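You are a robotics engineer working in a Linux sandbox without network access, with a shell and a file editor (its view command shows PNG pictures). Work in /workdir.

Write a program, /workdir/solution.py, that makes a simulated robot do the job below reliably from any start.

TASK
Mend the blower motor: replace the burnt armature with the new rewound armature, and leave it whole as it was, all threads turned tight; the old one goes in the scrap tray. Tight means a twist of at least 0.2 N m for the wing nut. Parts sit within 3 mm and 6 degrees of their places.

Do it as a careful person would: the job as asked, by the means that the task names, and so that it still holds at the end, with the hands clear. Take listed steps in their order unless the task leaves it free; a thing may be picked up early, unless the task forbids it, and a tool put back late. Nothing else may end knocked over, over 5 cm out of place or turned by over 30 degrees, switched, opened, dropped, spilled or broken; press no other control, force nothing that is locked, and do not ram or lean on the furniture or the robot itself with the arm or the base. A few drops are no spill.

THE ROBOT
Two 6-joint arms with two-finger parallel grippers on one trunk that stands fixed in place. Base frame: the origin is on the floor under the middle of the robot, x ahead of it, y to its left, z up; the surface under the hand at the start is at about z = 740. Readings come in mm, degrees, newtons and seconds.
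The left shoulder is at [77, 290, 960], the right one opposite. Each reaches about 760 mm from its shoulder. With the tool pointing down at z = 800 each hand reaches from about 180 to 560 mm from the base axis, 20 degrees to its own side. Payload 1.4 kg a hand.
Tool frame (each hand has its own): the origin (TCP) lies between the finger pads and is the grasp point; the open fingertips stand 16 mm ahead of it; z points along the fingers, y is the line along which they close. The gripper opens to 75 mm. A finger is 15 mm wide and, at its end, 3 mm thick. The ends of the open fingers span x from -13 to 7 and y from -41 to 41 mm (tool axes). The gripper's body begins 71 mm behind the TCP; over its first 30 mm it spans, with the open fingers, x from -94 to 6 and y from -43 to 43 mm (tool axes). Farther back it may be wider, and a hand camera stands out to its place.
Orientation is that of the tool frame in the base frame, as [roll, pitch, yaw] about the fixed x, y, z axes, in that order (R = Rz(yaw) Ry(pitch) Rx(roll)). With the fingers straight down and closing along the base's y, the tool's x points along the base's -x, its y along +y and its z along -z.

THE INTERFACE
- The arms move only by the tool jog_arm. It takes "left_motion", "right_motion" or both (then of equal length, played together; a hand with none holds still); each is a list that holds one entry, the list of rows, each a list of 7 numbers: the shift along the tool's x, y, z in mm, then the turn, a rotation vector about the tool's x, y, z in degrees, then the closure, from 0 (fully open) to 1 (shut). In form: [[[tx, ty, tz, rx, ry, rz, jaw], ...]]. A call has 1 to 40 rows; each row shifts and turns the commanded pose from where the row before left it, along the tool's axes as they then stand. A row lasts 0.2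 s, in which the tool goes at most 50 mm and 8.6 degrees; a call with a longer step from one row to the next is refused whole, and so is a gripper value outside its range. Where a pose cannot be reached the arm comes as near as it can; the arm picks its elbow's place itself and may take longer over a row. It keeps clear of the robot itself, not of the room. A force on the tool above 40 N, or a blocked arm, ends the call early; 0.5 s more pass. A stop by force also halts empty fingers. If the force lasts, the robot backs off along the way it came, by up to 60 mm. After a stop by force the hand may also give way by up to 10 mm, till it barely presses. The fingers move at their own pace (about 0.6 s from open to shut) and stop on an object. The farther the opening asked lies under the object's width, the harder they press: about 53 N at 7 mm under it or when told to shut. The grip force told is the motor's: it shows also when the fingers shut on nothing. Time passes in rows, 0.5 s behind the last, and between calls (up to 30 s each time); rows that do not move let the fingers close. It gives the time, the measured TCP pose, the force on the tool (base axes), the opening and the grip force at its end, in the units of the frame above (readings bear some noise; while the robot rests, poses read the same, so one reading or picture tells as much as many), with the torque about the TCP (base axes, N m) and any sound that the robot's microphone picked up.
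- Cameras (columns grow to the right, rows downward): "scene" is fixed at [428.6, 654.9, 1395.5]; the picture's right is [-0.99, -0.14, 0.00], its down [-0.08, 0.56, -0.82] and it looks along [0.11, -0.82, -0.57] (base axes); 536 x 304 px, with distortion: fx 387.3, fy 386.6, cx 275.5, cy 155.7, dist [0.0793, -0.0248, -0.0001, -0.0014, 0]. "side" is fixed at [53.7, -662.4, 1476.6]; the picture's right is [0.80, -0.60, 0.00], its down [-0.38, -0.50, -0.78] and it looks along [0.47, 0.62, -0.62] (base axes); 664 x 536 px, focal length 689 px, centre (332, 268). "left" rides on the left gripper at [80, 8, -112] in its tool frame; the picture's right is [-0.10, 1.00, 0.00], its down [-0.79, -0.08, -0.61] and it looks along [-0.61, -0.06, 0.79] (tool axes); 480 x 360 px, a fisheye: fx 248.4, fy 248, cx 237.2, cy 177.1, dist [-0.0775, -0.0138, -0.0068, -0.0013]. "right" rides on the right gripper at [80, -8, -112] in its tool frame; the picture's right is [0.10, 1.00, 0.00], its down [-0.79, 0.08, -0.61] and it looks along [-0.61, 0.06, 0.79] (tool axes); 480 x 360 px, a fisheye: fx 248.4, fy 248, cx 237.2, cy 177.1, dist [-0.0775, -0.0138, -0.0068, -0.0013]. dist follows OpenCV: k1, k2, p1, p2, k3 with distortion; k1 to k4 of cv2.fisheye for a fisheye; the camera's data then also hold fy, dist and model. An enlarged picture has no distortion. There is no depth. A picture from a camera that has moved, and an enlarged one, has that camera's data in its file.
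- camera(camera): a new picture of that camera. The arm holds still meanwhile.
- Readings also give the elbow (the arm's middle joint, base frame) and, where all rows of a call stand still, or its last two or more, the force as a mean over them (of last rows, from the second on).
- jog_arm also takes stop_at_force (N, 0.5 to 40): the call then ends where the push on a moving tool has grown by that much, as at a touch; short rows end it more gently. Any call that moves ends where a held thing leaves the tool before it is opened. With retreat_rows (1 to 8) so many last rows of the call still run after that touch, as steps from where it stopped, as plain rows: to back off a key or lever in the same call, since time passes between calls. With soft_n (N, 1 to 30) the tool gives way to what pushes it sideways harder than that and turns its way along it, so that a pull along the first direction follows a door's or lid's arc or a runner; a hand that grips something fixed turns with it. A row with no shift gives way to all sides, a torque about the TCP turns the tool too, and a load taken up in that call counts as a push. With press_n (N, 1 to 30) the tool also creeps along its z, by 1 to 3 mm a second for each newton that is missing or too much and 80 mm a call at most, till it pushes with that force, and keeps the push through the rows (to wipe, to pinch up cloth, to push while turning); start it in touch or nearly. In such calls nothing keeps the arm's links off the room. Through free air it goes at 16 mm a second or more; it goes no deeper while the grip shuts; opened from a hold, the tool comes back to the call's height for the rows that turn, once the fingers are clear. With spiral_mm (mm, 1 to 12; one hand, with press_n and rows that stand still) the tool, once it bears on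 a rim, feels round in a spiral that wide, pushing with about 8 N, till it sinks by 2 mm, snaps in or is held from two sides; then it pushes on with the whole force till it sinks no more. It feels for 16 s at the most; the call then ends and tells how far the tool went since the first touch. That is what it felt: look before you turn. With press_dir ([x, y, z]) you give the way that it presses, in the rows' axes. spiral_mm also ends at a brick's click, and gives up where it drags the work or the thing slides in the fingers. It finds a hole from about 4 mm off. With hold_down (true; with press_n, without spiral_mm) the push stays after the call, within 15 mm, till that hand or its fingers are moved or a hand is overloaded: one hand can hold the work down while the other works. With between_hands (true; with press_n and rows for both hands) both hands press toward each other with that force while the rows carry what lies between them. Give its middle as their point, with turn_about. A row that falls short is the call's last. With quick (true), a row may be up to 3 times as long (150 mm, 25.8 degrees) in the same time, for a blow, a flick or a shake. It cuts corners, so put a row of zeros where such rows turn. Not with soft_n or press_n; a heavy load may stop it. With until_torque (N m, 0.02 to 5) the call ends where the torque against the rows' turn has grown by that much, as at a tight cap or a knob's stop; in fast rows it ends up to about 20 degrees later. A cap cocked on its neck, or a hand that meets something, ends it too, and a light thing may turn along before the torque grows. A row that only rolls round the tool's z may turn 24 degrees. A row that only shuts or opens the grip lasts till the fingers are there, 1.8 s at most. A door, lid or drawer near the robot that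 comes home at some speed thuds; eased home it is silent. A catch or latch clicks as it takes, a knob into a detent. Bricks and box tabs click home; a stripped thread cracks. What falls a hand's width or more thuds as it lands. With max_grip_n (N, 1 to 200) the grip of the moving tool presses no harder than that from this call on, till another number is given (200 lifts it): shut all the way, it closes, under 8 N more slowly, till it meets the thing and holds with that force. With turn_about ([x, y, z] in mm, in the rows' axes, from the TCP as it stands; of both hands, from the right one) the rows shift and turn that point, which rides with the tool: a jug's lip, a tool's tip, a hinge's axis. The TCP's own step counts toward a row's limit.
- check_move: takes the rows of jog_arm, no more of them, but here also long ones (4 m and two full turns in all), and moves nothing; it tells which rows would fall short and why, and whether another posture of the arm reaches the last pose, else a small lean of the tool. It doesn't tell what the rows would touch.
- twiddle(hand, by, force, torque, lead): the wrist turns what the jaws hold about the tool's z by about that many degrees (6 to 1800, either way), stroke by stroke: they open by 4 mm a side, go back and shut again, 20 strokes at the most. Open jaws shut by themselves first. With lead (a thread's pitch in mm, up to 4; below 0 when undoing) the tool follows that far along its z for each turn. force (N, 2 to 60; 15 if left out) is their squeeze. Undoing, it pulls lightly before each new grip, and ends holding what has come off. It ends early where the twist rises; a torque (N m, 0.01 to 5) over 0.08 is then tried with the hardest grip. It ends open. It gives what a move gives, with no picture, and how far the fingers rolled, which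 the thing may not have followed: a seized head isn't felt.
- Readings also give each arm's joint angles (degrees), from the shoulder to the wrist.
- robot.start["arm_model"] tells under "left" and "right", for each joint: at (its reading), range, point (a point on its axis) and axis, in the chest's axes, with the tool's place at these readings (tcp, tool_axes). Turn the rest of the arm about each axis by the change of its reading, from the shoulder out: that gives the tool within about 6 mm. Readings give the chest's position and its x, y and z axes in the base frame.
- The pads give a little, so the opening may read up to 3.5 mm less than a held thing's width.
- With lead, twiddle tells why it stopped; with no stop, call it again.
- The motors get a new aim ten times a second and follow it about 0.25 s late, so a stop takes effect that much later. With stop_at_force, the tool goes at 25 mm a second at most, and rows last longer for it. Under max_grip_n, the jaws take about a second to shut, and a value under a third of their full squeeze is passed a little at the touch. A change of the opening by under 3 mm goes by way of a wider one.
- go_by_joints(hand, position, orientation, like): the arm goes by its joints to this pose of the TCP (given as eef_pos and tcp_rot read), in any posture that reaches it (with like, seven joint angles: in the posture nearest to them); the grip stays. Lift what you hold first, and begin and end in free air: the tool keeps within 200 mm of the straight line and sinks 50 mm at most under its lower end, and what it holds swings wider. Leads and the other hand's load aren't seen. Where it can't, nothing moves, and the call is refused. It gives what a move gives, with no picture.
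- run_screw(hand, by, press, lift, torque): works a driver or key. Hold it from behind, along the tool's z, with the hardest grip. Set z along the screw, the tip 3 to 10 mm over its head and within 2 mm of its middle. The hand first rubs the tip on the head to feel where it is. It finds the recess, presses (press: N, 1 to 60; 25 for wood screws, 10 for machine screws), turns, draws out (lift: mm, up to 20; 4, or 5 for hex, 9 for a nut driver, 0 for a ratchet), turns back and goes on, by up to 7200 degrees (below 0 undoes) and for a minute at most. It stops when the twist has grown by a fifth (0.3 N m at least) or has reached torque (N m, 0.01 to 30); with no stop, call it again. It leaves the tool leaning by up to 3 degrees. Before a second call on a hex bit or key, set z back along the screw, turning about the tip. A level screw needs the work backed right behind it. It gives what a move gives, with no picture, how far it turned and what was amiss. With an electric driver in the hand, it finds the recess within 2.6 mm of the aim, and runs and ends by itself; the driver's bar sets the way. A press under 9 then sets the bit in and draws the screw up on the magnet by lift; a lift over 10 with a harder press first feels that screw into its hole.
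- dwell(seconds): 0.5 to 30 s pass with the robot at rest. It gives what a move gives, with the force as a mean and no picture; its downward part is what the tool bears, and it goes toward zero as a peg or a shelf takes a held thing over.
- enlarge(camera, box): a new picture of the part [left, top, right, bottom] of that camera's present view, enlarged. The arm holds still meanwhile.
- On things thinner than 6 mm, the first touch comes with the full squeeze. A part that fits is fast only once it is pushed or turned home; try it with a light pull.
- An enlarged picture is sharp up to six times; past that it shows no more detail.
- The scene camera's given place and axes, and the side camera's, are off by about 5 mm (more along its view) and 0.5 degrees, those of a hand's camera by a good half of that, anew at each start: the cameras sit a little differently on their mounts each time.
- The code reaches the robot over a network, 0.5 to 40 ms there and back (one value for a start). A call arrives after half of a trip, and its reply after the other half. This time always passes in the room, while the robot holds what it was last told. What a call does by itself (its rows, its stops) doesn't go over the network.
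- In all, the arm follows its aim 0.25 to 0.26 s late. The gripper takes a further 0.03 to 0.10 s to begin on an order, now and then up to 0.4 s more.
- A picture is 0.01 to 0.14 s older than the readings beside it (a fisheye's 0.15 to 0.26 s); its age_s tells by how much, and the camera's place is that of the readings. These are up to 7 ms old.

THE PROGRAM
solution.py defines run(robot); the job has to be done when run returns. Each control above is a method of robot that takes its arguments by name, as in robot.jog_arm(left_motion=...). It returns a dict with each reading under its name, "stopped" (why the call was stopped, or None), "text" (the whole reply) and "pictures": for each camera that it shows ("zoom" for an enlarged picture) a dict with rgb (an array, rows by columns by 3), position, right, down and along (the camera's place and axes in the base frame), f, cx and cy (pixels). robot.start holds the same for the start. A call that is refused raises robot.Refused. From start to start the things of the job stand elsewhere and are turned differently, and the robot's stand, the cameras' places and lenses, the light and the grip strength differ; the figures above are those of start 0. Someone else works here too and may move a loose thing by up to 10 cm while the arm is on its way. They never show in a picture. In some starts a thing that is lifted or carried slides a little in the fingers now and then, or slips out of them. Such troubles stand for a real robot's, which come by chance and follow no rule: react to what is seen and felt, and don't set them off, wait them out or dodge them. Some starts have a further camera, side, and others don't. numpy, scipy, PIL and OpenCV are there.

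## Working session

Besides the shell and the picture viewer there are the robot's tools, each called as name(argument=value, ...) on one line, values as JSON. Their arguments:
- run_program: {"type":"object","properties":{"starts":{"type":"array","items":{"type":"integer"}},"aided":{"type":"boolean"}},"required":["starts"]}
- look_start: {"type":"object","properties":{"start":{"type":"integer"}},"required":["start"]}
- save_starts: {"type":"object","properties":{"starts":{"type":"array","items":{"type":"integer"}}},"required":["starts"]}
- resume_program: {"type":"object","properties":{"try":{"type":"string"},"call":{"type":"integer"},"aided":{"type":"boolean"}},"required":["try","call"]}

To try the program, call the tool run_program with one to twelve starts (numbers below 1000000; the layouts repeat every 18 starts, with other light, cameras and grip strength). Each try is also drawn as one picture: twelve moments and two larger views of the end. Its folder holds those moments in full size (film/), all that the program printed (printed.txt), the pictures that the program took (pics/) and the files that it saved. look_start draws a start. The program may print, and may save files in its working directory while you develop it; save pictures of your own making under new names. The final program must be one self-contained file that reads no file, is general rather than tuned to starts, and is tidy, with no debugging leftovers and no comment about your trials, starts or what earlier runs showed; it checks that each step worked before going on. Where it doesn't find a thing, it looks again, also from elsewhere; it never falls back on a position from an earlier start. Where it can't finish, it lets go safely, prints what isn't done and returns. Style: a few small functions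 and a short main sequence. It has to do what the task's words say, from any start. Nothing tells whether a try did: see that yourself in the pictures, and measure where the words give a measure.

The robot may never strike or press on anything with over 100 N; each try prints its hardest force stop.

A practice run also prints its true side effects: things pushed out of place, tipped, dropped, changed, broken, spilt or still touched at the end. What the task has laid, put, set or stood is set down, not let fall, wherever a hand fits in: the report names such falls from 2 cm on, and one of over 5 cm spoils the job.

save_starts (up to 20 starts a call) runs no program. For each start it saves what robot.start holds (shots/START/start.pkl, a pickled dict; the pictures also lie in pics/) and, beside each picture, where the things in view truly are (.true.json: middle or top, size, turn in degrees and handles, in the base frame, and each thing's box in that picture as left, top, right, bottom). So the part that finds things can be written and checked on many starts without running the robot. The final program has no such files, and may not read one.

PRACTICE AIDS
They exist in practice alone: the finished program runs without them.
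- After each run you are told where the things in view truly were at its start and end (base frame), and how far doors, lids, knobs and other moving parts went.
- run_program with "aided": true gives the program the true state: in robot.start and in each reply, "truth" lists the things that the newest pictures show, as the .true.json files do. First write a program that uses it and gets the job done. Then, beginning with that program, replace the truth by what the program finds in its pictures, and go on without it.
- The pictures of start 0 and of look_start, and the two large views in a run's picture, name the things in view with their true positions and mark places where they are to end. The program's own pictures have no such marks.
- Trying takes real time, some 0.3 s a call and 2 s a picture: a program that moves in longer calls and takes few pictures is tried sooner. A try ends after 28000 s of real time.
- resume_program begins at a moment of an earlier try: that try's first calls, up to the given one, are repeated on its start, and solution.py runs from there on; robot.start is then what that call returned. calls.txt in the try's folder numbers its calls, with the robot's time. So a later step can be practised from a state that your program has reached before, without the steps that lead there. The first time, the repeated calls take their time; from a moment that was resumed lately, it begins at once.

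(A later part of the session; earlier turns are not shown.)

```bash
cd /workdir; cat src/d_arm.py src/e_bench.py
```

```text
# ---------------------------------------------------------------- the arms

class Arm:
    """One arm. Joint angles q are those of the readings; true(q) tells where the tool then really is."""
    JOINTS = [0, 1, 3, 4, 5, 6]
    MID = np.array([25, 45, 60, 60, 90, 0.])
    # How far a command has to lead each joint before friction lets it move.
    STICK = np.array([.15, .65, .45, .4, .27, .33])
    STIFFNESS = np.array([1.4, 1.4, 1.4, .175, .175, .175])  # N m per degree
    # Spread of the reading errors: pose in base axes, pose in tool axes, joint offsets, sag per N m.
    DOUBT = np.r_[5, 5, 5, 2, 2, 2, 2, 2, 2, 1, 1, 1, [2] * 6, 0, .2, .2, .5, .5, .5]

    def __init__(self, robot, side):
        self.robot, self.side, self.outward = robot, side, 1 if side == "left" else -1
        start = robot.start
        model = start["arm_model"][side]
        chest = frame(start["chest position"]) @ from_axes(start["chest axes"])
        self.zero, self.range, points, axes = (np.array(model[k])[self.JOINTS] for k in ("at", "range", "point", "axis"))
        self.range[2, 0] = 20
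        self.points, self.axes = apply(chest, points), axes @ chest[:3, :3].T / norm(axes, axis=1)[:, None]
        self.tool = chest @ frame(model["tcp"]) @ from_axes(model["tool_axes"])
        self.errors, self.load, self.weight = np.zeros(len(self.DOUBT)), None, 0
        self.read(start)
        self.command, self.bias, self.jaw = self.chain(self.q)[0], np.zeros(6), min(self.opening, 75)
        self.lens = lens = start["pictures"][side]
        self.mount = inv(self.pose) @ frame(lens["position"]) @ from_axes([lens[k] for k in ("right", "down", "along")])
        self.looked_from, self.mount_fit = self.q, 0

    def chain(self, q):
        """Tool pose, Jacobian and weight torques of the faultless arm."""
        turns = frame(turn=(q - self.zero)[..., None] * self.axes)
        turns[..., :3, 3] = self.points - (turns[..., :3, :3] @ self.points[..., None])[..., 0]
        for j in range(1, 6):
            turns[..., j, :, :] = turns[..., j - 1, :, :] @ turns[..., j, :, :]
        T = turns[..., 5, :, :] @ self.tool
        points = (turns[..., :3, :3] @ self.points[..., None])[..., 0] + turns[..., :3, 3]
        axes = (turns[..., :3, :3] @ self.axes[..., None])[..., 0]
        J = np.concatenate([np.radians(np.cross(axes, T[..., None, :3, 3] - points)), axes], -1).swapaxes(-1, -2)
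        masses = ((points[..., 2:3, :], 2), (points[..., 3:4, :], 3), (apply(T, np.array([[-45, 0, -140.]])), 6))
        torque = sum((np.cross(at - points, (0, 0, -.01)) * axes).sum(-1) * (np.arange(6) < n) for at, n in masses)
        return T, J, torque

    def true(self, q, torque=None):
        e = self.errors
        bent = q + e[12:18] + e[18:24] * (self.chain(q)[2] if torque is None else torque)
        return moved(self.chain(bent)[0] @ frame(e[6:9], e[9:12]), e[:6])

    @property
    def pose(self):
        return self.true(self.q)

    @property
    def sensitivity(self):
        """How the true pose changes with the reading errors."""
        T, J, torque = self.chain(self.q)
        return np.hstack([np.eye(6), np.kron(np.eye(2), T[:3, :3]), J, J * torque])

    def solve(self, T):
        """Joint angles that bring the tool truly to T, or near; and how far inside their range they lie (-1: short)."""
        q = np.broadcast_to(self.MID, T.shape[:-2] + (6,))
        weight = np.array([1, 1, 1, 4, 4, 4])
        for _ in range(12):
            _, J, torque = self.chain(q)
            J, miss = J * weight[:, None], gap(self.true(q, torque), T) * weight
            step = np.linalg.solve(J.swapaxes(-1, -2) @ J + .01 * np.eye(6), J.swapaxes(-1, -2) @ miss[..., None])[..., 0]
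            q = np.clip(q + step / np.maximum(1, abs(step).max(-1, keepdims=True) / 30), *(self.range + [1, -1]).T)
        return q, np.where(norm(miss, axis=-1) < 1, abs(q[..., None] - self.range).min((-1, -2)), -1)

    def trace(self, poses):
        path, ease = self.solve(poses)
        if np.min(ease) < 0:
            raise Trouble(f"the {self.side} arm cannot follow a path")
        return path

    def line(self, T, mm=20, degrees=6):
        """Joint angles along the straight line to T, a row apart."""
        start = self.pose
        step = gap(start, T)
        rows = int(max(norm(step[:3]) / mm, norm(step[3:]) / degrees)) + 1
        return self.trace(moved(start, np.outer(np.arange(1, rows + 1) / rows, step)))

    def climb(self, T, level):
        """Joint angles that raise the tool from T to a level: straight up while it can, then from the shoulder."""
        path, ease = self.solve(up(np.arange(0, max(level - T[2, 3], 0) + 1, 10)) @ T)
        for i in np.flatnonzero(np.minimum.accumulate(ease[1:]) < 3):
            path[i + 1] = path[i] - (0, 1.1, 0, 0, 0, 0)
        return path

    def read(self, reply):
        value = lambda name: reply[f"{self.side}_{name}"]
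        self.reply, self.opening, self.twist = reply, value("opening"), value("ft_torque")[2]
        T = frame(value("eef_pos"), Rotation.from_euler("xyz", value("tcp_rot"), degrees=True).as_rotvec(degrees=True))
        q = np.array(value("joint angles"))[self.JOINTS]
        near, J, _ = self.chain(q)
        self.q = q + np.linalg.solve(J.T @ J + np.eye(6), J.T @ gap(near, T))

    def send(self, commands, jaw=None, **options):
        """Play the commanded joint angles, a row each where that is allowed; then set the fingers."""
        rows = []
        for T in self.chain(np.array(commands))[0]:
            step = gap(self.command, T)
            parts = int(max(norm(step[:3]) / 49, norm(step[3:]) / (25 if options.get("quick") else 8.5))) + 1
            for _ in range(parts):
                before, self.command = self.command, moved(self.command, step / parts)
                rows.append([*gap(np.eye(4), inv(before) @ self.command).tolist(), 1 - self.jaw / 75])
        if jaw is not None:
            self.jaw = jaw
            rows.append([0] * 6 + [1 - jaw / 75])
        for i in range(0, len(rows), 40):
            self.read(self.robot.jog_arm(**{self.side + "_motion": [rows[i:i + 40]]}, **options))
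            if self.reply["stopped"]:
                why = self.reply["stopped"]
                self.read(self.robot.dwell(seconds=1))
                if self.load and self.opening < 2:
                    self.load.put(NOWHERE)
                    self.load, self.weight = None, 0
                self.command = self.chain(self.holding(self.q))[0]
                state(self, "STOPPED " + str(why))
                raise Trouble(f"the {self.side} arm was stopped: {why}")

    def holding(self, q):
        """The command that keeps the soft joints at q, with the weight that they bear."""
        if not self.weight:
            return q + self.bias
        T, J, _ = self.chain(q)
        lever = T[..., :3, :3] @ apply(self.load.place, self.load.shape.middle[None])[0]
        rises = np.degrees(J[..., 2, :]) + np.cross(J[..., 3:, :].swapaxes(-1, -2), lever[..., None, :])[..., 2]
        return q + self.bias + self.weight * rises / 1000 / self.STIFFNESS

    def follow(self, path, free=True, relax=True, urge=0, **options):
        """Lead the joints along a path, gently at both ends; in free air, learn from where they stop."""
        before = self.q
        if len(path) > 1 and not options.get("quick"):
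            share = np.sin(np.linspace(0, np.pi / 2, int(1.5 * len(path)) + 2)[1:]) ** 2
            path = np.transpose([np.interp(share * len(path), range(len(path) + 1), joint) for joint in np.vstack([before, path]).T])
        steps = np.diff(np.vstack([before, path]), axis=0)
        ways = np.zeros_like(steps)
        for i, step in enumerate(steps):
            ways[i] = np.where(abs(step) > .02, np.sign(step), ways[i - 1] * (i > 0))
        commands = self.holding(path) + ways * (self.STICK + urge)
        self.send([*commands, commands[-1]] + [self.holding(path[-1])] * 2 * relax, **options)
        if free:
            self.bias += np.clip(path[-1] - self.q, -.5, .5) * .5 * (abs(self.q - before) > .15)

    def settle(self, T, within=1.0, tries=6):
        """Bring the tool to T through free air."""
        q, urge = self.trace(T), np.zeros(6)
        lever = norm(self.chain(q)[1][:3], axis=0) + 1
        for _ in range(tries):
            if norm(gap(self.pose, T) * [1, 1, .5, .5, .5, .5]) < within:
                return
            before, aim = self.q, np.where(abs(q - self.q) * lever > .3 * within, q, self.q)
            self.follow(aim[None], urge=urge)
            urge = (urge + .15) * (abs(self.q - before) < abs(aim - before) / 3)

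    def grip(self, opening):
        self.send([self.holding(self.q)], opening)

    @property
    def hand(self):
        return [Thing("fingers", fingers(round(self.opening)), self.pose), Thing("palm", PALM, self.pose)]

    def look(self, points, margin=10):
        """An enlarged picture of the points from the hand's camera."""
        eye, lens = self.pose @ self.mount, self.lens
        seen = apply(inv(eye), points)
        radius = norm(seen[:, :2], axis=1)[:, None] + 1e-9
        angle = np.minimum(np.arctan2(radius, seen[:, 2:]), 1.1)
        pixels = np.clip(seen[:, :2] / radius * angle * (1 + lens["dist"][0] * angle ** 2) * lens["f"], -165, 165)
        half = np.clip(np.ptp(pixels, axis=0).max() / 2 + margin, 35, 165)
        middle = np.clip((pixels.min(0) + pixels.max(0)) / 2, half - 165, 165 - half) + [lens["cx"], lens["cy"]]
        box = np.clip(np.r_[middle - half, middle + half].round(), 0, np.tile(np.shape(lens["rgb"])[1::-1], 2))
        return Picture(self.robot.enlarge(camera=self.side, box=box.astype(int).tolist())["pictures"]["zoom"], eye)


# ---------------------------------------------------------------- what is where

STANDING = spread(12, 12, .3, .1, .1, 6)
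WANDER = spread(.4, .4, .4, .1, .1, .1)
GOOD_FIT = .55
ABOVE_ALL = TABLE + 135


class Bench:
    """The things on the table and the arms. One Kalman filter places both from what the hands' cameras see."""

    def __init__(self, robot):
        self.arms = [Arm(robot, "left"), Arm(robot, "right")]
        self.motor, self.rest, self.tray = Thing("motor", STATOR), Thing("rest", REST), Thing("scrap tray", TRAY)
        self.new, self.old = Thing("new armature", ARMATURE), Thing("burnt armature", ARMATURE, up(BEARING_Z), self.motor)
        self.bridge = Thing("brush bridge", BRIDGE, up(BRIDGE_Z), self.motor)
        self.nuts = [Thing("wing nut", NUT, frame((0, STUD_Y * s, NUT_Z), (0, 0, 90)), self.motor) for s in SIDES]
        self.new.seat, self.working = self.old.seat, None
        self.things = [self.motor, self.tray, self.rest, self.new, self.old, self.bridge, *self.nuts]
        sizes = [len(Arm.DOUBT)] * 2 + [6] * len(self.things)
        self.slots = {owner: slice(end - size, end) for owner, size, end in zip(self.arms + self.things, sizes, np.cumsum(sizes))}
        self.cov = np.diag(np.r_[Arm.DOUBT, Arm.DOUBT, np.zeros(6 * len(self.things))] ** 2)

    def others(self, *but):
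        return [thing for thing in self.things if not thing.lost and thing not in but]

    def stand(self, thing, pose, doubt=STANDING):
        """Note that a thing now stands by itself, about there."""
        thing.put(pose)
        slot = self.slots[thing]
        self.cov[slot], self.cov[:, slot] = 0, 0
        self.cov[slot, slot] = doubt

    def look(self, arm, *things, margin=10):
        first = slice(self.slots[arm].start, self.slots[arm].start + 6)
        self.cov[first, first] += WANDER * min(1 + norm(arm.q - arm.looked_from) / 15, 6)
        arm.looked_from = arm.q
        return arm.look(np.vstack([thing.corners for thing in things]), margin)

    def link(self, arm, thing):
        """How the thing's seen place about the TCP depends on all errors."""
        H = np.zeros((6, len(self.cov)))
        H[:, self.slots[arm]], H[:, self.slots[thing]] = -arm.sensitivity, np.eye(6)
        H[:3, self.slots[thing]][:, 3:] = np.radians(np.cross(np.eye(3), arm.pose[:3, 3] - thing.pose[:3, 3])).T
        return H

    def sight(self, arm, thing, picture, hunch=None):
        """Fit a thing that stands by itself, and correct all beliefs by it. Tells whether it was there."""
        H = self.link(arm, thing)
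        doubt, own = H @ self.cov @ H.T, H[:, self.slots[thing]]
        scope = 4 * doubt if hunch is None else inv(inv(4 * doubt) + inv(own @ hunch @ own.T))
        step, score, info = fit(picture, thing.shape, thing.pose, self.others(thing) + arm.hand, scope, arm.pose[:3, 3])
        note("sight", thing.name, step, round(score, 2), np.sqrt(np.diag(doubt)))
        if score < GOOD_FIT:
            snap("miss", picture, self.others(), arm.hand)
            return False
        gain = self.cov @ H.T @ inv(doubt + .3 * inv(info + 1e-4 * np.eye(6)))
        self.cov -= gain @ H @ self.cov
        self.cov = (self.cov + self.cov.T) / 2
        for owner, slot in self.slots.items():
            if owner in self.arms:
                owner.errors += gain[slot] @ step
            elif not owner.base:
                owner.place = moved(owner.place, gain[slot] @ step)
        picture.eye = arm.pose @ arm.mount
        return True

    def refine(self, arm, thing, picture, doubt, pivot=None):
        """Fit a thing that rides on a base. Tells whether it was there."""
        pivot = thing.pose[:3, 3] if pivot is None else pivot
        step, score, _ = fit(picture, thing.shape, thing.pose, self.others(thing) + arm.hand, doubt, pivot)
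        if score >= GOOD_FIT:
            thing.put(about(pivot, step) @ thing.pose, thing.base)
        note("refine", thing.name, step, round(score, 2), "place", gap(np.eye(4), thing.place))
        snap("refine", picture, self.others(), arm.hand)
        return score >= GOOD_FIT

    def calibrate(self, arm):
        """Find how the hand's camera sits, from where it sees the fingers."""
        arm.grip(75)
        tips, palm = arm.hand
        picture = arm.look(apply(arm.pose, block((-25, 7), (-48, 48), (-25, 16))))
        step, score, _ = fit(picture, tips.shape, tips.pose, [palm], spread(3, 3, 3, .3, .3, .3), tips.pose[:3, 3])
        note("mount", arm.side, step, score)
        if score >= GOOD_FIT:
            arm.mount, arm.mount_fit = inv(moved(tips.pose, step)) @ picture.eye, score

    def clearance(self, points, *but):
        """How far each set of points keeps from the table and from the things."""
        least = np.minimum(points[..., 2] - TABLE, FAR)
        for thing in self.others(*but):
            berth = 15 if thing.shape is ARMATURE and not thing.base else 0
            least = np.minimum(least, thing.shape.distance(apply(inv(thing.pose), points)) - berth)
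        return least.min(-1)

    def room(self, tools, opening, load=None, hold=None, but=()):
        """The clearance of a hand, and of the load that it holds so, at these tool poses."""
        points = [shape.surface for shape in (fingers(round(opening)), PALM, WRIST)]
        if load:
            points.append(apply(load.place if hold is None else hold, load.shape.surface))
        return self.clearance(apply(tools, np.vstack(points)), load, *but)

    def travel(self, arm, T):
        """Take the hand, and its load, to T: up, across and down, as high as it takes to keep clear of things."""
        arm.trace(T)
        ends = np.array([arm.pose, T])
        hanging = -min(apply(ends @ arm.load.place, arm.load.shape.corners)[..., 2].min(1) - ends[:, 2, 3]) if arm.load else 16
        best = (-np.inf, None)
        for level in np.arange(np.clip(min(ends[:, 2, 3]), ABOVE_ALL + hanging, 1040), 1080, 35):
            going, coming = (arm.climb(end, level) for end in ends)
            across = np.linspace(going[-1], coming[-1], int(norm(going[-1] - coming[-1]) / 2) + 2)
            legs = [going[1:], across[1:], coming[::-1][1:]]
            tools = arm.true(np.vstack([arm.q, *legs]))
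            room = self.room(tools, arm.opening, arm.load)
            needed = (room[[0, -1]] - 2 + .1 * norm(tools[:, None, :3, 3] - ends[:, :3, 3], axis=2)).min(1).clip(max=20)
            best = max(best, ((room - needed).min(), legs), key=lambda way: way[0])
            if best[0] >= 0:
                break
        note("travel", arm.side, T[:3, 3], "level", round(level), "spare", best[0].round(1), room[[0, -1]])
        if best[0] < -8:
            raise Trouble("no clear way")
        for leg in filter(len, best[1]):
            arm.follow(leg[::-3][::-1])
```

```bash
cd /workdir; cat src/f_search.py src/g_handle.py
```

```text
# ---------------------------------------------------------------- searching the table

def resting(shape, turn, floor=0):
    """The solid turned so, with its middle over the origin and its lowest point on the floor."""
    turned = turn @ frame(-shape.middle)
    return up(floor - apply(turned, shape.corners)[..., 2].min(-1)) @ turned


def tilted(*angles):
    """Turns that tilt a thing by each of these angles, in any direction."""
    return np.vstack([AROUND[::2] @ frame(turn=(angle, 0, 0)) for angle in angles])


AROUND = spin(np.arange(0, 360, 15))
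CELL = 4
CELLS = np.mgrid[200:701:CELL, -520:521:CELL].transpose(1, 2, 0)
# A patch that gives a thing away: its colour against the table's (brightness, red over green and yellow over blue,
# as log ratios), its height in the thing and its size; and the ways in which the thing may rest.
Looks = namedtuple("Looks", "tint height size turns")
LOOKS = {
    "motor": Looks((-.3, -.35, -.5), 7, 55, AROUND),
    "scrap tray": Looks((-.4, .9, .4), 10, 45, AROUND[:12]),
    "rest": Looks((.35, 0, .15), 13, 35, AROUND[:12]),
    "new armature": Looks((-.1, .3, .4), 58, 14, np.r_[AROUND[:1], tilted(90, 106)]),
    "burnt armature": Looks((-1.1, -.1, -.2), 45, 18, np.r_[AROUND[:1], tilted(90, 106)]),
    "brush bridge": Looks((-.2, 0, .6), 14, 9, AROUND[:12]),
    "wing nut": Looks((-.2, 0, .6), 8, 9, AROUND[:12:2])}
LOOKOUTS = [(380, 90, 10), (380, 280, 10), (290, 180, 5), (440, 180, 20)]
HUNCH = spread(14, 14, 14, 4, 4, 9)


def park(bench, arm):
    home = pointing((270, 300 * arm.outward, 1020), 0, 10)
    if norm(gap(arm.pose, home)) > 30:
        bench.travel(arm, home)


def in_view(picture, thing, others):
    return picture.shows(apply(thing.pose, thing.shape.surface), others).mean() > .85


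def overlook(bench, arm, x, y, lean):
    """Give the table to one arm, and sight from a lookout what is in plain view. What is not there is lost."""
    park(bench, bench.arms[arm is bench.arms[0]])
    bench.travel(arm, pointing((x, y * arm.outward, 990), 0, lean))
    bench.working = arm
    if not arm.load and not arm.mount_fit:
        bench.calibrate(arm)
    for thing in bench.others():
        if not thing.base:
            picture = bench.look(arm, thing, margin=30)
            hiding = [other for other in bench.others(thing) if other.base is not thing] + arm.hand
            if thing is bench.motor:
                bench.sight(arm, thing, picture)
            elif in_view(picture, thing, hiding) and not bench.sight(arm, thing, picture):
                thing.put(NOWHERE)


def hunches(bench, arm, thing):
    """The lines of sight along which the hand's camera sees the thing's colour, the likeliest first."""
    looks = LOOKS[thing.name]
    points = np.insert(CELLS, 2, TABLE + looks.height, axis=2)
    picture = arm.look(points.reshape(-1, 3))
    seen = picture.shows(points.reshape(-1, 3), bench.others(thing) + arm.hand).reshape(CELLS.shape[:2])
    colour = 2 * np.log(cv2.remap(picture.smooth, picture.project(points).astype(np.float32), None, cv2.INTER_LINEAR) + .1)
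    colour = (colour - np.median(colour[seen], 0)) @ np.transpose([[1 / 3, 1 / 3, 1 / 3], [1, -1, 0], [.5, .5, -1]])
    weights = np.array([.4, 1, .8])
    like = seen * np.exp(-3 * (norm((colour - looks.tint) * weights, axis=2) / norm(looks.tint * weights)) ** 2)
    score = gaussian_filter(like, looks.size / CELL) - gaussian_filter(like, 2 * looks.size / CELL)
    peaks = (score == maximum_filter(score, 15)) & (score > max(.07, score.max() / 2))
    note("hunches", thing.name, points[peaks][:, :2].tolist(), score[peaks])
    keep("wide", picture, thing.name)
    return points[peaks][np.argsort(-score[peaks])[:3]] - picture.eye[:3, 3]


def spot(bench, arm, thing):
    """Look for a thing on the table by its colour, and confirm it by its outline."""
    looks, eye = LOOKS[thing.name], (arm.pose @ arm.mount)[:3, 3]
    for ray in hunches(bench, arm, thing):
        poses = resting(thing.shape, looks.turns, TABLE)
        patch = (poses @ up(looks.height))[:, :3, 3]
        poses = frame(eye + ray * (patch[:, 2:] - eye[2]) / ray[2] - patch) @ poses
        picture = bench.look(arm, *(Thing("", thing.shape, pose) for pose in poses))
        fits = []
        for pose in poses:
            thing.put(pose)
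            step, score, _ = fit(picture, thing.shape, pose, bench.others(thing) + arm.hand, HUNCH, thing.middle)
            fits.append((score, about(thing.middle, step * [1, 1, 0, 0, 0, 1]) @ pose))
        thing.put(max(fits, key=lambda found: found[0])[1])
        apart = [other for other in bench.others(thing) if other.base is not thing]
        room = min([FAR] + [other.shape.distance(apply(inv(other.pose), thing.corners)).min() for other in apart])
        tilt = .1 if thing.pose[2, 2] > .99 and room > 10 else 3
        bench.stand(thing, thing.pose, spread(50, 50, .3 if room > 10 else 8, tilt, tilt, 20))
        note("  turns", np.array([f[0] for f in fits]), "in view", in_view(picture, thing, arm.hand), round(room))
        found = (in_view(picture, thing, arm.hand) and room > -8 and bench.sight(arm, thing, picture, HUNCH)
                 and bench.sight(arm, thing, bench.look(arm, thing)))
        snap("spot", picture, bench.others(), arm.hand)
        if found:
            note("found", thing.name, thing.middle, thing.pose[:3, 2], heading(thing.pose).round())
            return
    thing.put(NOWHERE)


def spot_in_motor(bench, arm, thing):
    """Look for a part at its own place in the motor, unless another is there."""
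    if thing.seat is None or any(other.seat is thing.seat and other.base is bench.motor for other in bench.things):
        return
    picture = bench.look(arm, Thing("", thing.shape, thing.seat, bench.motor), margin=15)
    for turn in AROUND[:12:2] if thing.shape is NUT else AROUND[:1]:
        thing.place, thing.base = thing.seat @ up(3) @ turn, bench.motor
        if bench.refine(arm, thing, picture, spread(1.5, 1.5, 4, 3, 3, 10 if thing.shape is NUT else 2)):
            return
    thing.put(NOWHERE)


def missing(bench):
    return [thing for thing in bench.things if thing.lost and thing is not bench.rest]


def take_stock(bench):
    """Look over the table, from one lookout after another until nothing is missing."""
    arms = sorted(bench.arms, key=lambda arm: arm is not bench.working)
    for post in LOOKOUTS:
        for arm in arms:
            overlook(bench, arm, *post)
            for thing in bench.things:
                for look_for in (spot_in_motor, spot):
                    if thing.lost and not thing.base:
                        look_for(bench, arm, thing)
            if not missing(bench):
                return
    raise Trouble(f"cannot find the {missing(bench)[0].name}")


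def engage(bench, arm):
    """Let this arm take over the work."""
    if arm is not bench.working:
        overlook(bench, arm, *LOOKOUTS[0])
    for thing in missing(bench):
        lose(bench, thing)


def lose(bench, thing):
    """Give up the belief in where a thing is. The motor is bolted down, so there only the doubt grows."""
    if thing is bench.motor:
        bench.stand(thing, thing.pose)
    else:
        thing.put(NOWHERE)
    raise Trouble(f"the {thing.name} is not where it was")


# ---------------------------------------------------------------- picking up and putting down

def grips(point, pad, yaws, leans):
    """Tool poses, in a thing's frame, that bring the tool's point pad to the thing's point."""
    yaws, leans = (a.ravel() for a in np.meshgrid(yaws, leans))
    return pointing(point, yaws, leans) @ frame(np.negative(pad))


TIP_PAD, TIP_Z, HUB_PAD, HUB_Z = (-1.5, 0, 9), 13.5, (2.5, 0, 13), 7.5
Handling = namedtuple("Handling", "alike grips width opening weight")
HANDLING = {
    ARMATURE: Handling(AROUND, grips((0, 0, 97), (0, 0, 9), [0], np.arange(10, 91, 10)), 7.5, 36, 4),
    BRIDGE: Handling(AROUND[:1], grips((0, 0, 13.5), (2, 0, 13.5), np.arange(0, 360, 15), np.arange(5, 41, 5)), 20.5, 40, 0),
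    NUT: Handling(AROUND[::12], grips((0, 0, TIP_Z), TIP_PAD, [90], np.arange(-30, 66, 5)), 30.6, 48, 0)}
BACK = frame((0, 0, -45))


def rise(bench, thing, pose):
    """How far a thing has to rise from a pose to be clear of all else."""
    heights = np.arange(20, 121, 5)
    room = bench.clearance(apply(up(heights) @ pose, thing.shape.surface), thing)
    return heights[np.argmax(room >= min(15, room.max()))]


def merits(bench, arm, thing, poses, grips):
    """For each pose and grip: how easily the arm brings the thing there, or takes it from there."""
    tools = poses[:, None] @ grips
    ease = arm.solve(np.array([tools, tools @ BACK, up(rise(bench, thing, poses[0])) @ tools]))[1].min(0)
    return np.where(ease > 4, ease.clip(max=25) - 12 * tools[..., 2, 2] - 4 * tools[..., 0, 0], -np.inf)


def handiest(bench, thing, poses, grip, merit):
    """The best of the poses at which the hand has room, with its merit."""
    way_in = frame(np.outer(np.linspace(0, 1, 4), BACK[:3, 3]))
    for i in np.argsort(-merit)[:np.isfinite(merit).sum()]:
        if bench.room(poses[i] @ grip @ way_in, HANDLING[thing.shape].opening, but=[thing]).min() > 0:
            return poses[i], merit[i]
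    return None, -np.inf


def plan(bench, thing, targets, arms=None, grips=None):
    """An arm and a grip that can take the thing to one of the targets; or None."""
    grips = HANDLING[thing.shape].grips if grips is None else grips
    starts, options, best = thing.pose @ HANDLING[thing.shape].alike, [], (-np.inf, None)
    for arm in arms or bench.arms:
        taking, giving = (merits(bench, arm, thing, poses, grips) for poses in (starts, targets))
        options += [(min(take.max(), give.max()), arm, grip, take, give) for grip, take, give in zip(grips, taking.T, giving.T)]
    for hope, arm, grip, take, give in sorted(options, key=lambda option: -option[0]):
        if hope > best[0]:
            start, merit = handiest(bench, thing, starts, grip, take)
            if merit > best[0]:
                merit = min(merit, handiest(bench, thing, targets, grip, give)[1])
                best = max(best, (merit, (arm, inv(thing.pose) @ start @ grip)), key=lambda way: way[0])
    note("plan", thing.name, best[1] and (best[1][0].side, round(best[0] - 16), "lean", round(np.degrees(np.arccos(-best[1][1][2, 2])))))
    return best[1]


def see(bench, arm, thing):
    """Look at a thing that stands on the table or sits in another."""
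    picture = bench.look(arm, thing, thing.base or thing, margin=15)
    if not bench.sight(arm, thing.base or thing, picture):
        lose(bench, thing.base or thing)
    if thing.base and not bench.refine(arm, thing, picture, spread(.7, .7, 1.5, 1.5, 1.5, 10)):
        lose(bench, thing)


def check_hold(bench, arm, picture=None):
    """Find how the load sits in the fingers."""
    thing = arm.load
    picture = picture or bench.look(arm, thing)
    doubt = spread(2, .5, 2, 1, 3, 2, axes=arm.pose)
    if arm.opening < 2 or not any(bench.refine(arm, thing, picture, k * doubt, arm.pose[:3, 3]) for k in (1, 9)):
        raise Trouble(f"the {thing.name} is not in the hand")


def lift(bench, arm):
    thing = arm.load
    top = up(rise(bench, thing, thing.pose)) @ arm.pose
    arm.follow(arm.line(top, 6), free=False)
    state(arm, "lifted", top)
    arm.settle(top, 4, 3)
    check_hold(bench, arm)


def pick(bench, thing, arm, grip):
    how, turned = HANDLING[thing.shape], thing.pose @ grip
    engage(bench, arm)
    tool = lambda: min(thing.pose @ how.alike @ grip, key=lambda T: norm(gap(T, turned)[3:]))
    arm.grip(how.opening)
    bench.travel(arm, tool() @ BACK)
    see(bench, arm, thing)
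    arm.follow(arm.line(tool() @ up(-10), 10))
    see(bench, arm, thing)
    arm.settle(tool(), 1.2)
    state(arm, "at grip", tool())
    arm.grip(0)
    state(arm, "shut", tool())
    if abs(arm.opening - how.width) > 3:
        raise Trouble(f"missed the {thing.name}")
    thing.put(thing.pose, arm)
    arm.load, arm.weight = thing, how.weight
    lift(bench, arm)


def lower(bench, arm, base, places, hover=None, slack=4):
    """Bring the load down to the handiest of the places (in the base's frame), and tell which that is.

    Where it has to enter something, it is aimed closely at the height hover, and must get to within slack of the place."""
    thing = arm.load
    grip, targets = inv(thing.place), base.pose @ places
    merit = merits(bench, arm, thing, targets, grip[None])[:, 0] - .02 * norm(gap(thing.pose, targets)[:, 3:], axis=1)
    target = handiest(bench, thing, targets, grip, merit)[0]
    if target is None:
        raise Trouble(f"no way to put the {thing.name} down")
    place = inv(base.pose) @ target
    note("lower", thing.name, "tool z", (target @ grip)[:3, 2], "y", (target @ grip)[:3, 1], "axis", target[:3, 2])
    tool = lambda height: up(height) @ base.pose @ place @ inv(thing.place)

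    def aim():
        picture = bench.look(arm, thing, base)
        if not bench.sight(arm, base, picture):
            lose(bench, base)
        check_hold(bench, arm, picture)
        note("  aim", gap(tool(0), arm.pose))

    bench.travel(arm, tool(rise(bench, thing, target)))
    aim()
    for _ in range(5):
        if hover:
            arm.follow(arm.line(tool(hover), 5))
            arm.settle(tool(hover), 1.5)
            aim()
            arm.settle(tool(hover), .9)
            state(arm, "hover", tool(0))
        arm.follow(arm.line(tool(-6), 4), free=False, relax=False)
        state(arm, "down", tool(0))
        if gap(tool(0), arm.pose)[2] < slack or not hover:
            return place
    raise Trouble(f"the {thing.name} does not go home")


def let_go(arm):
    """Leave the load to what it rests on, and draw the hand back."""
    thing, arm.load, arm.weight = arm.load, None, 0
    arm.send([arm.holding(arm.q)] * 3, HANDLING[thing.shape].opening)
    state(arm, "opened")
    arm.follow(arm.line(arm.pose @ BACK, 10))
```

```bash
cd /workdir; cat src/h_nuts.py src/i_job.py; cat dev/dbg.py dev/x16.py dev/x17.py dev/lg.sh dev/off.py dev/blob.sh
```

```text
# ---------------------------------------------------------------- the wing nuts

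PITCH, FREE_Z = 1.0, 104.9
TIGHT = .48  # N m as the wrist reads it, its own friction included


class Wrench:
    """Turns a nut on its stud stroke by stroke, gripping its wing tips or, a quarter turn on, its hub."""

    def __init__(self, bench, nut):
        self.bench, self.nut, self.tips = bench, nut, True
        self.stud = frame((0, SIDES[bench.nuts.index(nut)] * STUD_Y, 0))
        yaws, options = np.arange(-240, 241, 5.), []
        for arm in bench.arms:
            for self.lean in range(5, 41, 5):
                tools = self.tool(yaws, np.array([[NUT_Z], [STUD_TOP + 25]]), True)
                ease = arm.solve(tools)[1].min(0)
                ease[ease > 0] *= bench.room(tools[0, ease > 0], 45, but=[nut]) > 0
                for sweep in (90, 180):
                    least = minimum_filter1d(ease, sweep // 5 + 3, mode="constant")
                    if least.max() > 4:
                        options.append((min(least.max(), 20) + sweep / 5 - self.lean / 2, arm, self.lean, sweep, yaws[least.argmax()]))
        if not options:
            raise Trouble("no arm can turn the wing nut")
        _, self.arm, self.lean, self.sweep, self.middle = max(options, key=lambda option: option[0])
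        engage(bench, self.arm)
        note("wrench", self.arm.side, self.lean, self.sweep, self.middle, round(_ - self.sweep / 5 + self.lean / 2))

    def tool(self, yaw, height, tips):
        point = np.multiply.outer(height + (TIP_Z if tips else HUB_Z), (0, 0, 1))
        return self.bench.motor.pose @ self.stud @ pointing(point, yaw, self.lean) @ frame(np.negative(TIP_PAD if tips else HUB_PAD))

    @property
    def height(self):
        return self.nut.place[2, 3]

    @property
    def yaw(self):
        return self.middle + (heading(inv(self.bench.motor.pose) @ self.arm.pose) - self.middle) % 360 - 180

    def swing(self, end, tips, climb=0, step=15, **options):
        start = self.yaw
        yaws = np.linspace(start, end, int(abs(end - start) / (step + .5)) + 2)[1:]
        self.arm.follow(self.arm.trace(self.tool(yaws, self.height + climb * (yaws - start) / 360, tips)), quick=step > 8, **options)

    def next_grip(self, way):
        """The yaw of the grip that allows the longest stroke this way round, and whether it is on the tips."""
        end = self.middle + way * self.sweep / 2
        across = heading(self.nut.place) + 90
        yaw = end - way * (self.sweep + 4 - (way * (across - end) + 4) % self.sweep)
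        return yaw, abs((yaw - across + 90) % 180 - 90) < 45

    def come(self, way):
        """Bring the open hand over the nut and down round it."""
        yaw = self.next_grip(way)[0]
        self.arm.grip(45)
        self.bench.travel(self.arm, self.tool(yaw, self.height, True) @ BACK)
        see(self.bench, self.arm, self.nut)
        self.arm.follow(self.arm.line(self.tool(yaw, self.height + 8, True), 10))
        see(self.bench, self.arm, self.nut)

    def grasp(self, way, look):
        arm = self.arm
        yaw, self.tips = self.next_grip(way)
        self.swing(yaw, self.tips)
        if look:
            see(self.bench, arm, self.nut)
        for higher in (0, 1.5, .5):
            tool = self.tool(yaw, self.height + higher, self.tips)
            arm.settle(tool, 2 if self.tips else 1.3)
            arm.grip(0)
            if abs(arm.opening - (30.6 if self.tips else 12.3)) < 1.5:
                return
            state(arm, f"bad grasp {yaw:.0f} {self.tips} z {self.height:.2f}", tool)
            arm.grip(45)
            see(self.bench, arm, self.nut)
        raise Trouble("missed the wing nut")

    def turn(self, by, **options):
        """Turn the gripped nut; tells how far it went."""
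        before = self.yaw
        self.swing(before + by, self.tips, PITCH, free=False, **options)
        went = self.yaw - before
        self.nut.place = self.stud @ frame((0, 0, max(self.height + PITCH * went / 360, NUT_Z))) @ spin(heading(self.nut.place) + went)
        return went

    def stroke(self, way, **options):
        return self.turn(self.middle + way * self.sweep / 2 - self.yaw, **options)

    def comes_off(self):
        """Pull lightly, and tell whether the nut came along."""
        arm, before = self.arm, self.arm.pose
        arm.follow(arm.line(up(13) @ before, 4), free=False, relax=False)
        state(arm, "pull", before)
        if (arm.pose - before)[2, 3] > 5:
            self.nut.place, self.nut.base, arm.load = inv(before) @ self.nut.pose, arm, self.nut
            return True
        arm.send([arm.holding(arm.q)])
        return False


def unscrew(bench, nut):
    """Ends with the nut lifted in a hand."""
    wrench = Wrench(bench, nut)
    wrench.come(1)
    for count in range(60):
        wrench.grasp(1, look=count % 4 == 1)
        wrench.stroke(1)
        if wrench.height > FREE_Z - .45 and wrench.comes_off():
            check_hold(bench, wrench.arm)
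            return
        wrench.arm.grip(45)
    raise Trouble("a wing nut does not come off")


def start_nut(wrench):
    """Take a nut from the table, set it on its stud and give it a first turn."""
    bench, arm, nut = wrench.bench, wrench.arm, wrench.nut
    grip = grips((0, 0, TIP_Z), TIP_PAD, [90], [wrench.lean])
    yaws = wrench.middle + wrench.sweep / 2 - np.arange(0, wrench.sweep - 59, 15)
    places = (inv(bench.motor.pose) @ wrench.tool(yaws, FREE_Z, True) @ inv(grip) @ HANDLING[NUT].alike[:, None]).reshape(-1, 4, 4)
    way = plan(bench, nut, bench.motor.pose @ places, [arm], grip)
    if not way:
        raise Trouble("no way to take up a wing nut")
    pick(bench, nut, *way)
    place = lower(bench, arm, bench.motor, places, hover=6, slack=1.2)
    nut.place, nut.base, arm.load = place, bench.motor, None
    wrench.stroke(-1)
    arm.grip(45)


def tighten(wrench):
    """Run a nut down its stud until the wrist feels the twist."""
    arm, end = wrench.arm, wrench.middle - wrench.sweep / 2
    for count in range(60):
        wrench.grasp(-1, look=count % 4 == 0)
        if wrench.height > NUT_Z + .65 + wrench.sweep / 360:
            wrench.stroke(-1)
        twists = [0]
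        while wrench.yaw > end + 3 and min(twists[-2:]) < TIGHT:
            wrench.turn(-min(np.clip((TIGHT - twists[-1]) * 45, 6, 20), wrench.yaw - end + 3), step=5, relax=False)
            twists.append(arm.twist)
        note("twists", np.array(twists), round(wrench.height, 2))
        arm.grip(45)
        if min(twists[-2:]) >= TIGHT:
            arm.follow(arm.line(arm.pose @ BACK, 10))
            see(wrench.bench, arm, wrench.nut)
            if wrench.height > NUT_Z + 1:
                raise Trouble("a wing nut jams before it is down")
            return
    raise Trouble("a wing nut does not get tight")


# ---------------------------------------------------------------- the job

HOLES = (frame([(0, 45 * s, 8) for s in SIDES])[:, None] @ AROUND).reshape(-1, 4, 4)
IN_TRAY = resting(ARMATURE, np.array([spin(yaw) @ frame(turn=(tilt, 0, 0)) @ spin(roll) for tilt in (80, 60, -60, -80)
                                      for yaw in range(-40, 41, 20) for roll in range(0, 360, 45)]), 4)


def bare_spot(bench, thing):
    """Upright poses on a bare piece of the table near the motor, in the motor's frame."""
    middle = bench.motor.pose[:2, 3]
    spots = middle + np.mgrid[-170:171:20, -170:251:20].reshape(2, -1).T
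    room = np.min([norm(spots[:, None] - other.corners[:, :2], axis=2).min(1) - 80 * (other.shape is ARMATURE and not other.base)
                   for other in bench.others(thing)], 0) - np.ptp(thing.shape.corners[:, :2]) / 2
    cost = norm(spots - middle - (-110, 50), axis=1) + 20 * (30 - room).clip(0) + 1000 * (spots[:, 0] < 290)
    return inv(bench.motor.pose) @ frame((*spots[cost.argmin()], TABLE)) @ resting(thing.shape, AROUND)


def set_aside(bench, arm):
    thing = arm.load
    place = lower(bench, arm, bench.motor, bare_spot(bench, thing))
    bench.stand(thing, bench.motor.pose @ place, spread(2, 2, .3, .1, .1, 4))
    let_go(arm)
    see(bench, arm, thing)


def take(bench, thing, targets):
    if thing.base in bench.arms:
        return thing.base
    way = plan(bench, thing, targets)
    if not way:
        raise Trouble(f"no way to move the {thing.name}")
    pick(bench, thing, *way)
    return way[0]


def seat(bench, thing, base, places, hover):
    arm = take(bench, thing, base.pose @ places)
    thing.place, thing.base = lower(bench, arm, base, places, hover), base
    let_go(arm)
    see(bench, arm, thing)


def take_off(bench, thing):
    """Take a wing nut or the bridge off the motor and set it aside."""
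    if thing.base is bench.motor and thing.shape is NUT:
        unscrew(bench, thing)
    if thing.base:
        set_aside(bench, take(bench, thing, bench.motor.pose @ bare_spot(bench, thing)))


def scrap(bench, old):
    tray = bench.tray
    while old.base or (abs(apply(inv(tray.pose), old.middle[None])) > (45, 70, 35)).any():
        arm = take(bench, old, tray.pose @ IN_TRAY)
        lower(bench, arm, tray, IN_TRAY)
        old.put(NOWHERE)
        let_go(arm)
        take_stock(bench)
    old.put(old.pose, tray)


def put_in(bench, thing):
    """Seat the new armature or the bridge in the motor."""
    seat(bench, thing, bench.motor, thing.seat @ HANDLING[thing.shape].alike, 37)


def screw_on(bench, nut):
    if nut.base in bench.arms:
        set_aside(bench, nut.base)
    wrench = Wrench(bench, nut)
    if nut.base is bench.motor:
        wrench.come(-1)
    else:
        start_nut(wrench)
    tighten(wrench)


def free_hands(bench):
    """After a mishap: open the hands that carry nothing."""
    for arm in bench.arms:
        if not arm.load:
            arm.grip(min(arm.opening + 25, 75))


def persist(bench, step, thing):
    """Try a step several times. Tells whether it worked."""
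    for attempt in range(5):
        try:
            if attempt or missing(bench):
                free_hands(bench)
                take_stock(bench)
            step(bench, thing)
            return True
        except Trouble as trouble:
            print(f"Trouble: {trouble}.")
            note("TROUBLE", len(CALLS), trouble)
            dump(bench, f"trouble{len(CALLS)}.pkl")
    return False


def mend(bench, first=0):
    steps = [("take off the first wing nut", take_off, bench.nuts[0]),
             ("take off the second wing nut", take_off, bench.nuts[1]),
             ("take off the bridge", take_off, bench.bridge),
             ("put the burnt armature in the scrap tray", scrap, bench.old),
             ("put in the new armature", put_in, bench.new),
             ("put the bridge back", put_in, bench.bridge),
             ("tighten the first wing nut", screw_on, bench.nuts[0]),
             ("tighten the second wing nut", screw_on, bench.nuts[1])][first:]
    while steps and persist(bench, *steps[0][1:]):
        steps.pop(0)
        dump(bench, f"step{8 - len(steps)}.pkl")
    print("Not done: " + "; ".join(name for name, *_ in steps) + "." if steps else "The motor is mended.")
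    for arm in bench.arms:
        park(bench, arm)


import pickle, time, os, sys
np.set_printoptions(precision=2, suppress=True, linewidth=170)
def draw(picture, things, scale=1.5, hide=()):
    im=cv2.resize(np.ascontiguousarray(picture.rgb[:,:,::-1]),None,fx=scale,fy=scale,interpolation=cv2.INTER_CUBIC)
    for k,t in enumerate(things):
        if (t.shape.stuff=="vague").all(): continue
        uv=(picture.outline(t.shape,t.pose,[o for o in list(things)+list(hide) if o is not t],3)[1]+.5)*scale-.5
        for p in uv: cv2.circle(im,(int(p[0]*8),int(p[1]*8)),5,[(0,255,0),(255,0,255),(255,255,0),(0,0,255),(0,255,255)][k%5],-1,cv2.LINE_AA,3)
    return im
LOG=open("log.txt","w") if os.path.exists("solution.py") and not os.path.exists("src") else None
def say(*a):
    print(*a,file=LOG,flush=True)
COUNT=[0]
def snap(tag,picture,things,hide=()):
    COUNT[0]+=1; cv2.imwrite(f"v{COUNT[0]:03d}_{tag}.jpg",draw(picture,things,1.25,hide))
def state(A,tag="",T=None):
    r=A.reply; h=A.side
    say(f"#{len(CALLS)} {r['t']:.0f}s",tag,"at",A.pose[:3,3],"" if T is None else gap(T,A.pose),"F",r[h+"_force"],"M",r[h+"_ft_torque"],"o",A.opening,r[h+"_grasp_force"],"q",A.q.round(0).astype(int),"b",A.bias)
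def truth(robot):
    t=robot.start["truth"]; t=t["things"] if isinstance(t,dict) else t
    return {x["name"]:x for x in t}

CALLS=[]
class Spy:
    def __init__(s,robot):
        s.r=robot; s.start=robot.start; s.Refused=robot.Refused; s.f=open("calls.pkl","wb")
        pickle.dump({**s.start,"pictures":{k:{**p,"rgb":np.shape(p["rgb"])} for k,p in s.start.get("pictures",{}).items()}},open("start0.pkl","wb"))
    def __getattr__(s,name):
        def call(**kw):
            r=getattr(s.r,name)(**kw); CALLS.append(name)
            pickle.dump((name,kw,{k:v for k,v in r.items() if k!="pictures"}),s.f); s.f.flush()
            odd=[l for l in r["text"].split("\n") if not l.startswith(("t:","left_","right_","chest ","left joints allow","right joints allow","truth"))]
            if odd and name not in ("enlarge","camera","check_move"): say("   !!",len(CALLS),name,odd)
            return r
        return call
note=say
def aided_start(robot,bench):
    t=truth(robot); M=frame((*t["brush bridge"]["centre"][:2],TABLE))
    bench.stand(bench.motor,M); bench.stand(bench.rest,M@frame((-2,-220,0))); bench.stand(bench.tray,M@frame((18,-420,0)))
    c=t["rewound armature"]["centre"]; bench.stand(bench.new,frame((c[0],c[1],c[2]-56)))
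def dump(bench,name="bench.pkl"):
    owners=bench.arms+bench.things
    d={"cov":bench.cov,"calls":len(CALLS),"working":bench.working and bench.arms.index(bench.working),"arms":[{k:getattr(a,k) for k in ("errors","command","bias","jaw","weight","mount","mount_fit","looked_from")}|{"load":a.load and owners.index(a.load)} for a in bench.arms],
       "things":[(t.place,t.base and owners.index(t.base)) for t in bench.things]}
    pickle.dump(d,open(name,"wb")); say("DUMP",name,len(CALLS))
def restore(bench,blob):
    d=pickle.loads(blob); owners=bench.arms+bench.things; bench.cov=d["cov"]; bench.working=None if d["working"] is None else bench.arms[d["working"]]
    for a,v in zip(bench.arms,d["arms"]):
        for k,x in v.items(): setattr(a,k,x)
        if a.load is not None: a.load=owners[a.load]
    for t,(p,b) in zip(bench.things,d["things"]): t.place=p; t.base=None if b is None else owners[b]
def resumed(robot):
    now=robot.start; start=pickle.loads(START)
    for p in start["pictures"].values(): p["rgb"]=np.zeros(p["rgb"],np.uint8)
    robot=Spy(robot); robot.start=start; bench=Bench(robot); restore(bench,BLOB)
    r=robot.dwell(seconds=.5); CALLS.extend([0]*pickle.loads(BLOB)["calls"])
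    for a in bench.arms: a.read(r)
    return bench
def keep(tag,picture,name=""):
    COUNT[0]+=1; cv2.imwrite(f"v{COUNT[0]:03d}_{tag}_{name.replace(' ','_')}.jpg",picture.rgb[::-1,::-1,::-1])
if LOG:
    _fit=fit; FITS=open("fits.pkl","wb"); LASTPIC=[None]
    NAMES={id(v):k for k,v in dict(STATOR=STATOR,BRIDGE=BRIDGE,NUT=NUT,ARMATURE=ARMATURE,REST=REST,TRAY=TRAY,PALM=PALM).items()}
    def fit(picture,shape,pose,others,cov,pivot):
        out=_fit(picture,shape,pose,others,cov,pivot)
        name=lambda s:NAMES.get(id(s)) or int(round(2*s.corners[0][1]*-1+.6))
        pic=None if picture is LASTPIC[0] else (cv2.imencode(".png",picture.rgb)[1],picture.focal,picture.centre); LASTPIC[0]=picture
        pickle.dump(dict(call=len(CALLS),pic=pic,eye=picture.eye,shape=name(shape),pose=pose,others=[(name(o.shape),o.pose) for o in others],cov=cov,pivot=pivot,step=out[0],score=out[1],who=sys._getframe(1).f_code.co_name+"<"+sys._getframe(2).f_code.co_name),FITS); FITS.flush()
        return out

def run(robot):
    mend(Bench(Spy(robot)))

def run(robot):
    robot=Spy(robot); bench=Bench(robot)
    def step(bench,thing):
        seat(bench,thing,bench.rest,HOLES,18)
        bench.stand(thing,thing.pose,spread(1,1,1,1,1,5))
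    persist(bench,step,bench.new)
#!/bin/sh
sed 's/ q \[.*//; s/  */ /g; s/\[ /[/g; s/ \]/]/g' runs/$1/log.txt | sed -E 's/^(sight.*\] [0-9.]+) \[.*/\1/'
import glob,json,pickle,sys
for f in sorted(glob.glob('src/[a-z]_*.py'))+['dev/dbg.py']: exec(compile(open(f).read(),f,'exec'))
from sheet import sheet
class Fake:
    def __init__(s,n): s.start=pickle.load(open(f'shots/{n}/start.pkl','rb'))
def eye_of(d):
    E=frame(d['position']); E[:3,:3]=Rotation.from_matrix(np.array([d['right'],d['down'],d['along']]).T).as_matrix(); return E
def loadpic(f,eye=None):
    d=json.load(open(f[:-4]+'.json')); d['rgb']=cv2.imread(f)[:,:,::-1].copy()
    return Picture(d,eye_of(d))
def true_things(n):
    out={}
    for f in glob.glob(f'shots/{n}/pics/*.true.json'):
        for t in json.load(open(f))['things']: out[t['name']]=t
    return out
def calls(run):
    f=open(f'runs/{run}/calls.pkl','rb'); out=[]
    while 1:
        try: out.append(pickle.load(f))
        except EOFError: return out
def fits(run):
    f=open(f'runs/{run}/fits.pkl','rb'); sh=lambda n: globals()[n] if isinstance(n,str) else fingers(n)
    while 1:
        try: d=pickle.load(f)
        except EOFError: return
        if d['pic']: png,fo,c=d['pic']; pic=Picture(dict(rgb=cv2.imdecode(png,1),f=fo,cx=c[0]+.5,cy=c[1]+.5),None)
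        import copy; d['pic']=copy.copy(pic); d['pic'].eye=d['eye']; d['name']=d['shape']; d['shape']=sh(d['shape']); d['others']=[Thing('',sh(n),p) for n,p in d['others']]
        yield d
#!/bin/sh
# blob.sh run name [run that has the start] -> dev/blob.py
python3 -c "
import base64,sys,pickle,os,numpy as np
f='runs/${3:-$1}/start0.pkl'
if os.path.exists(f): s=open(f,'rb').read()
else:
    s=pickle.load(open('shots/%s/start.pkl'%'$1'.split('start')[1],'rb'))
    for p in s['pictures'].values(): p['rgb']=np.shape(p['rgb'])
    s=pickle.dumps(s)
print('\nimport base64\nBLOB=base64.b64decode(%r)\nSTART=base64.b64decode(%r)'%(base64.b64encode(open('runs/$1/$2.pkl','rb').read()),base64.b64encode(s)))" > dev/blob.py
grep "DUMP $2" runs/$1/log.txt
```

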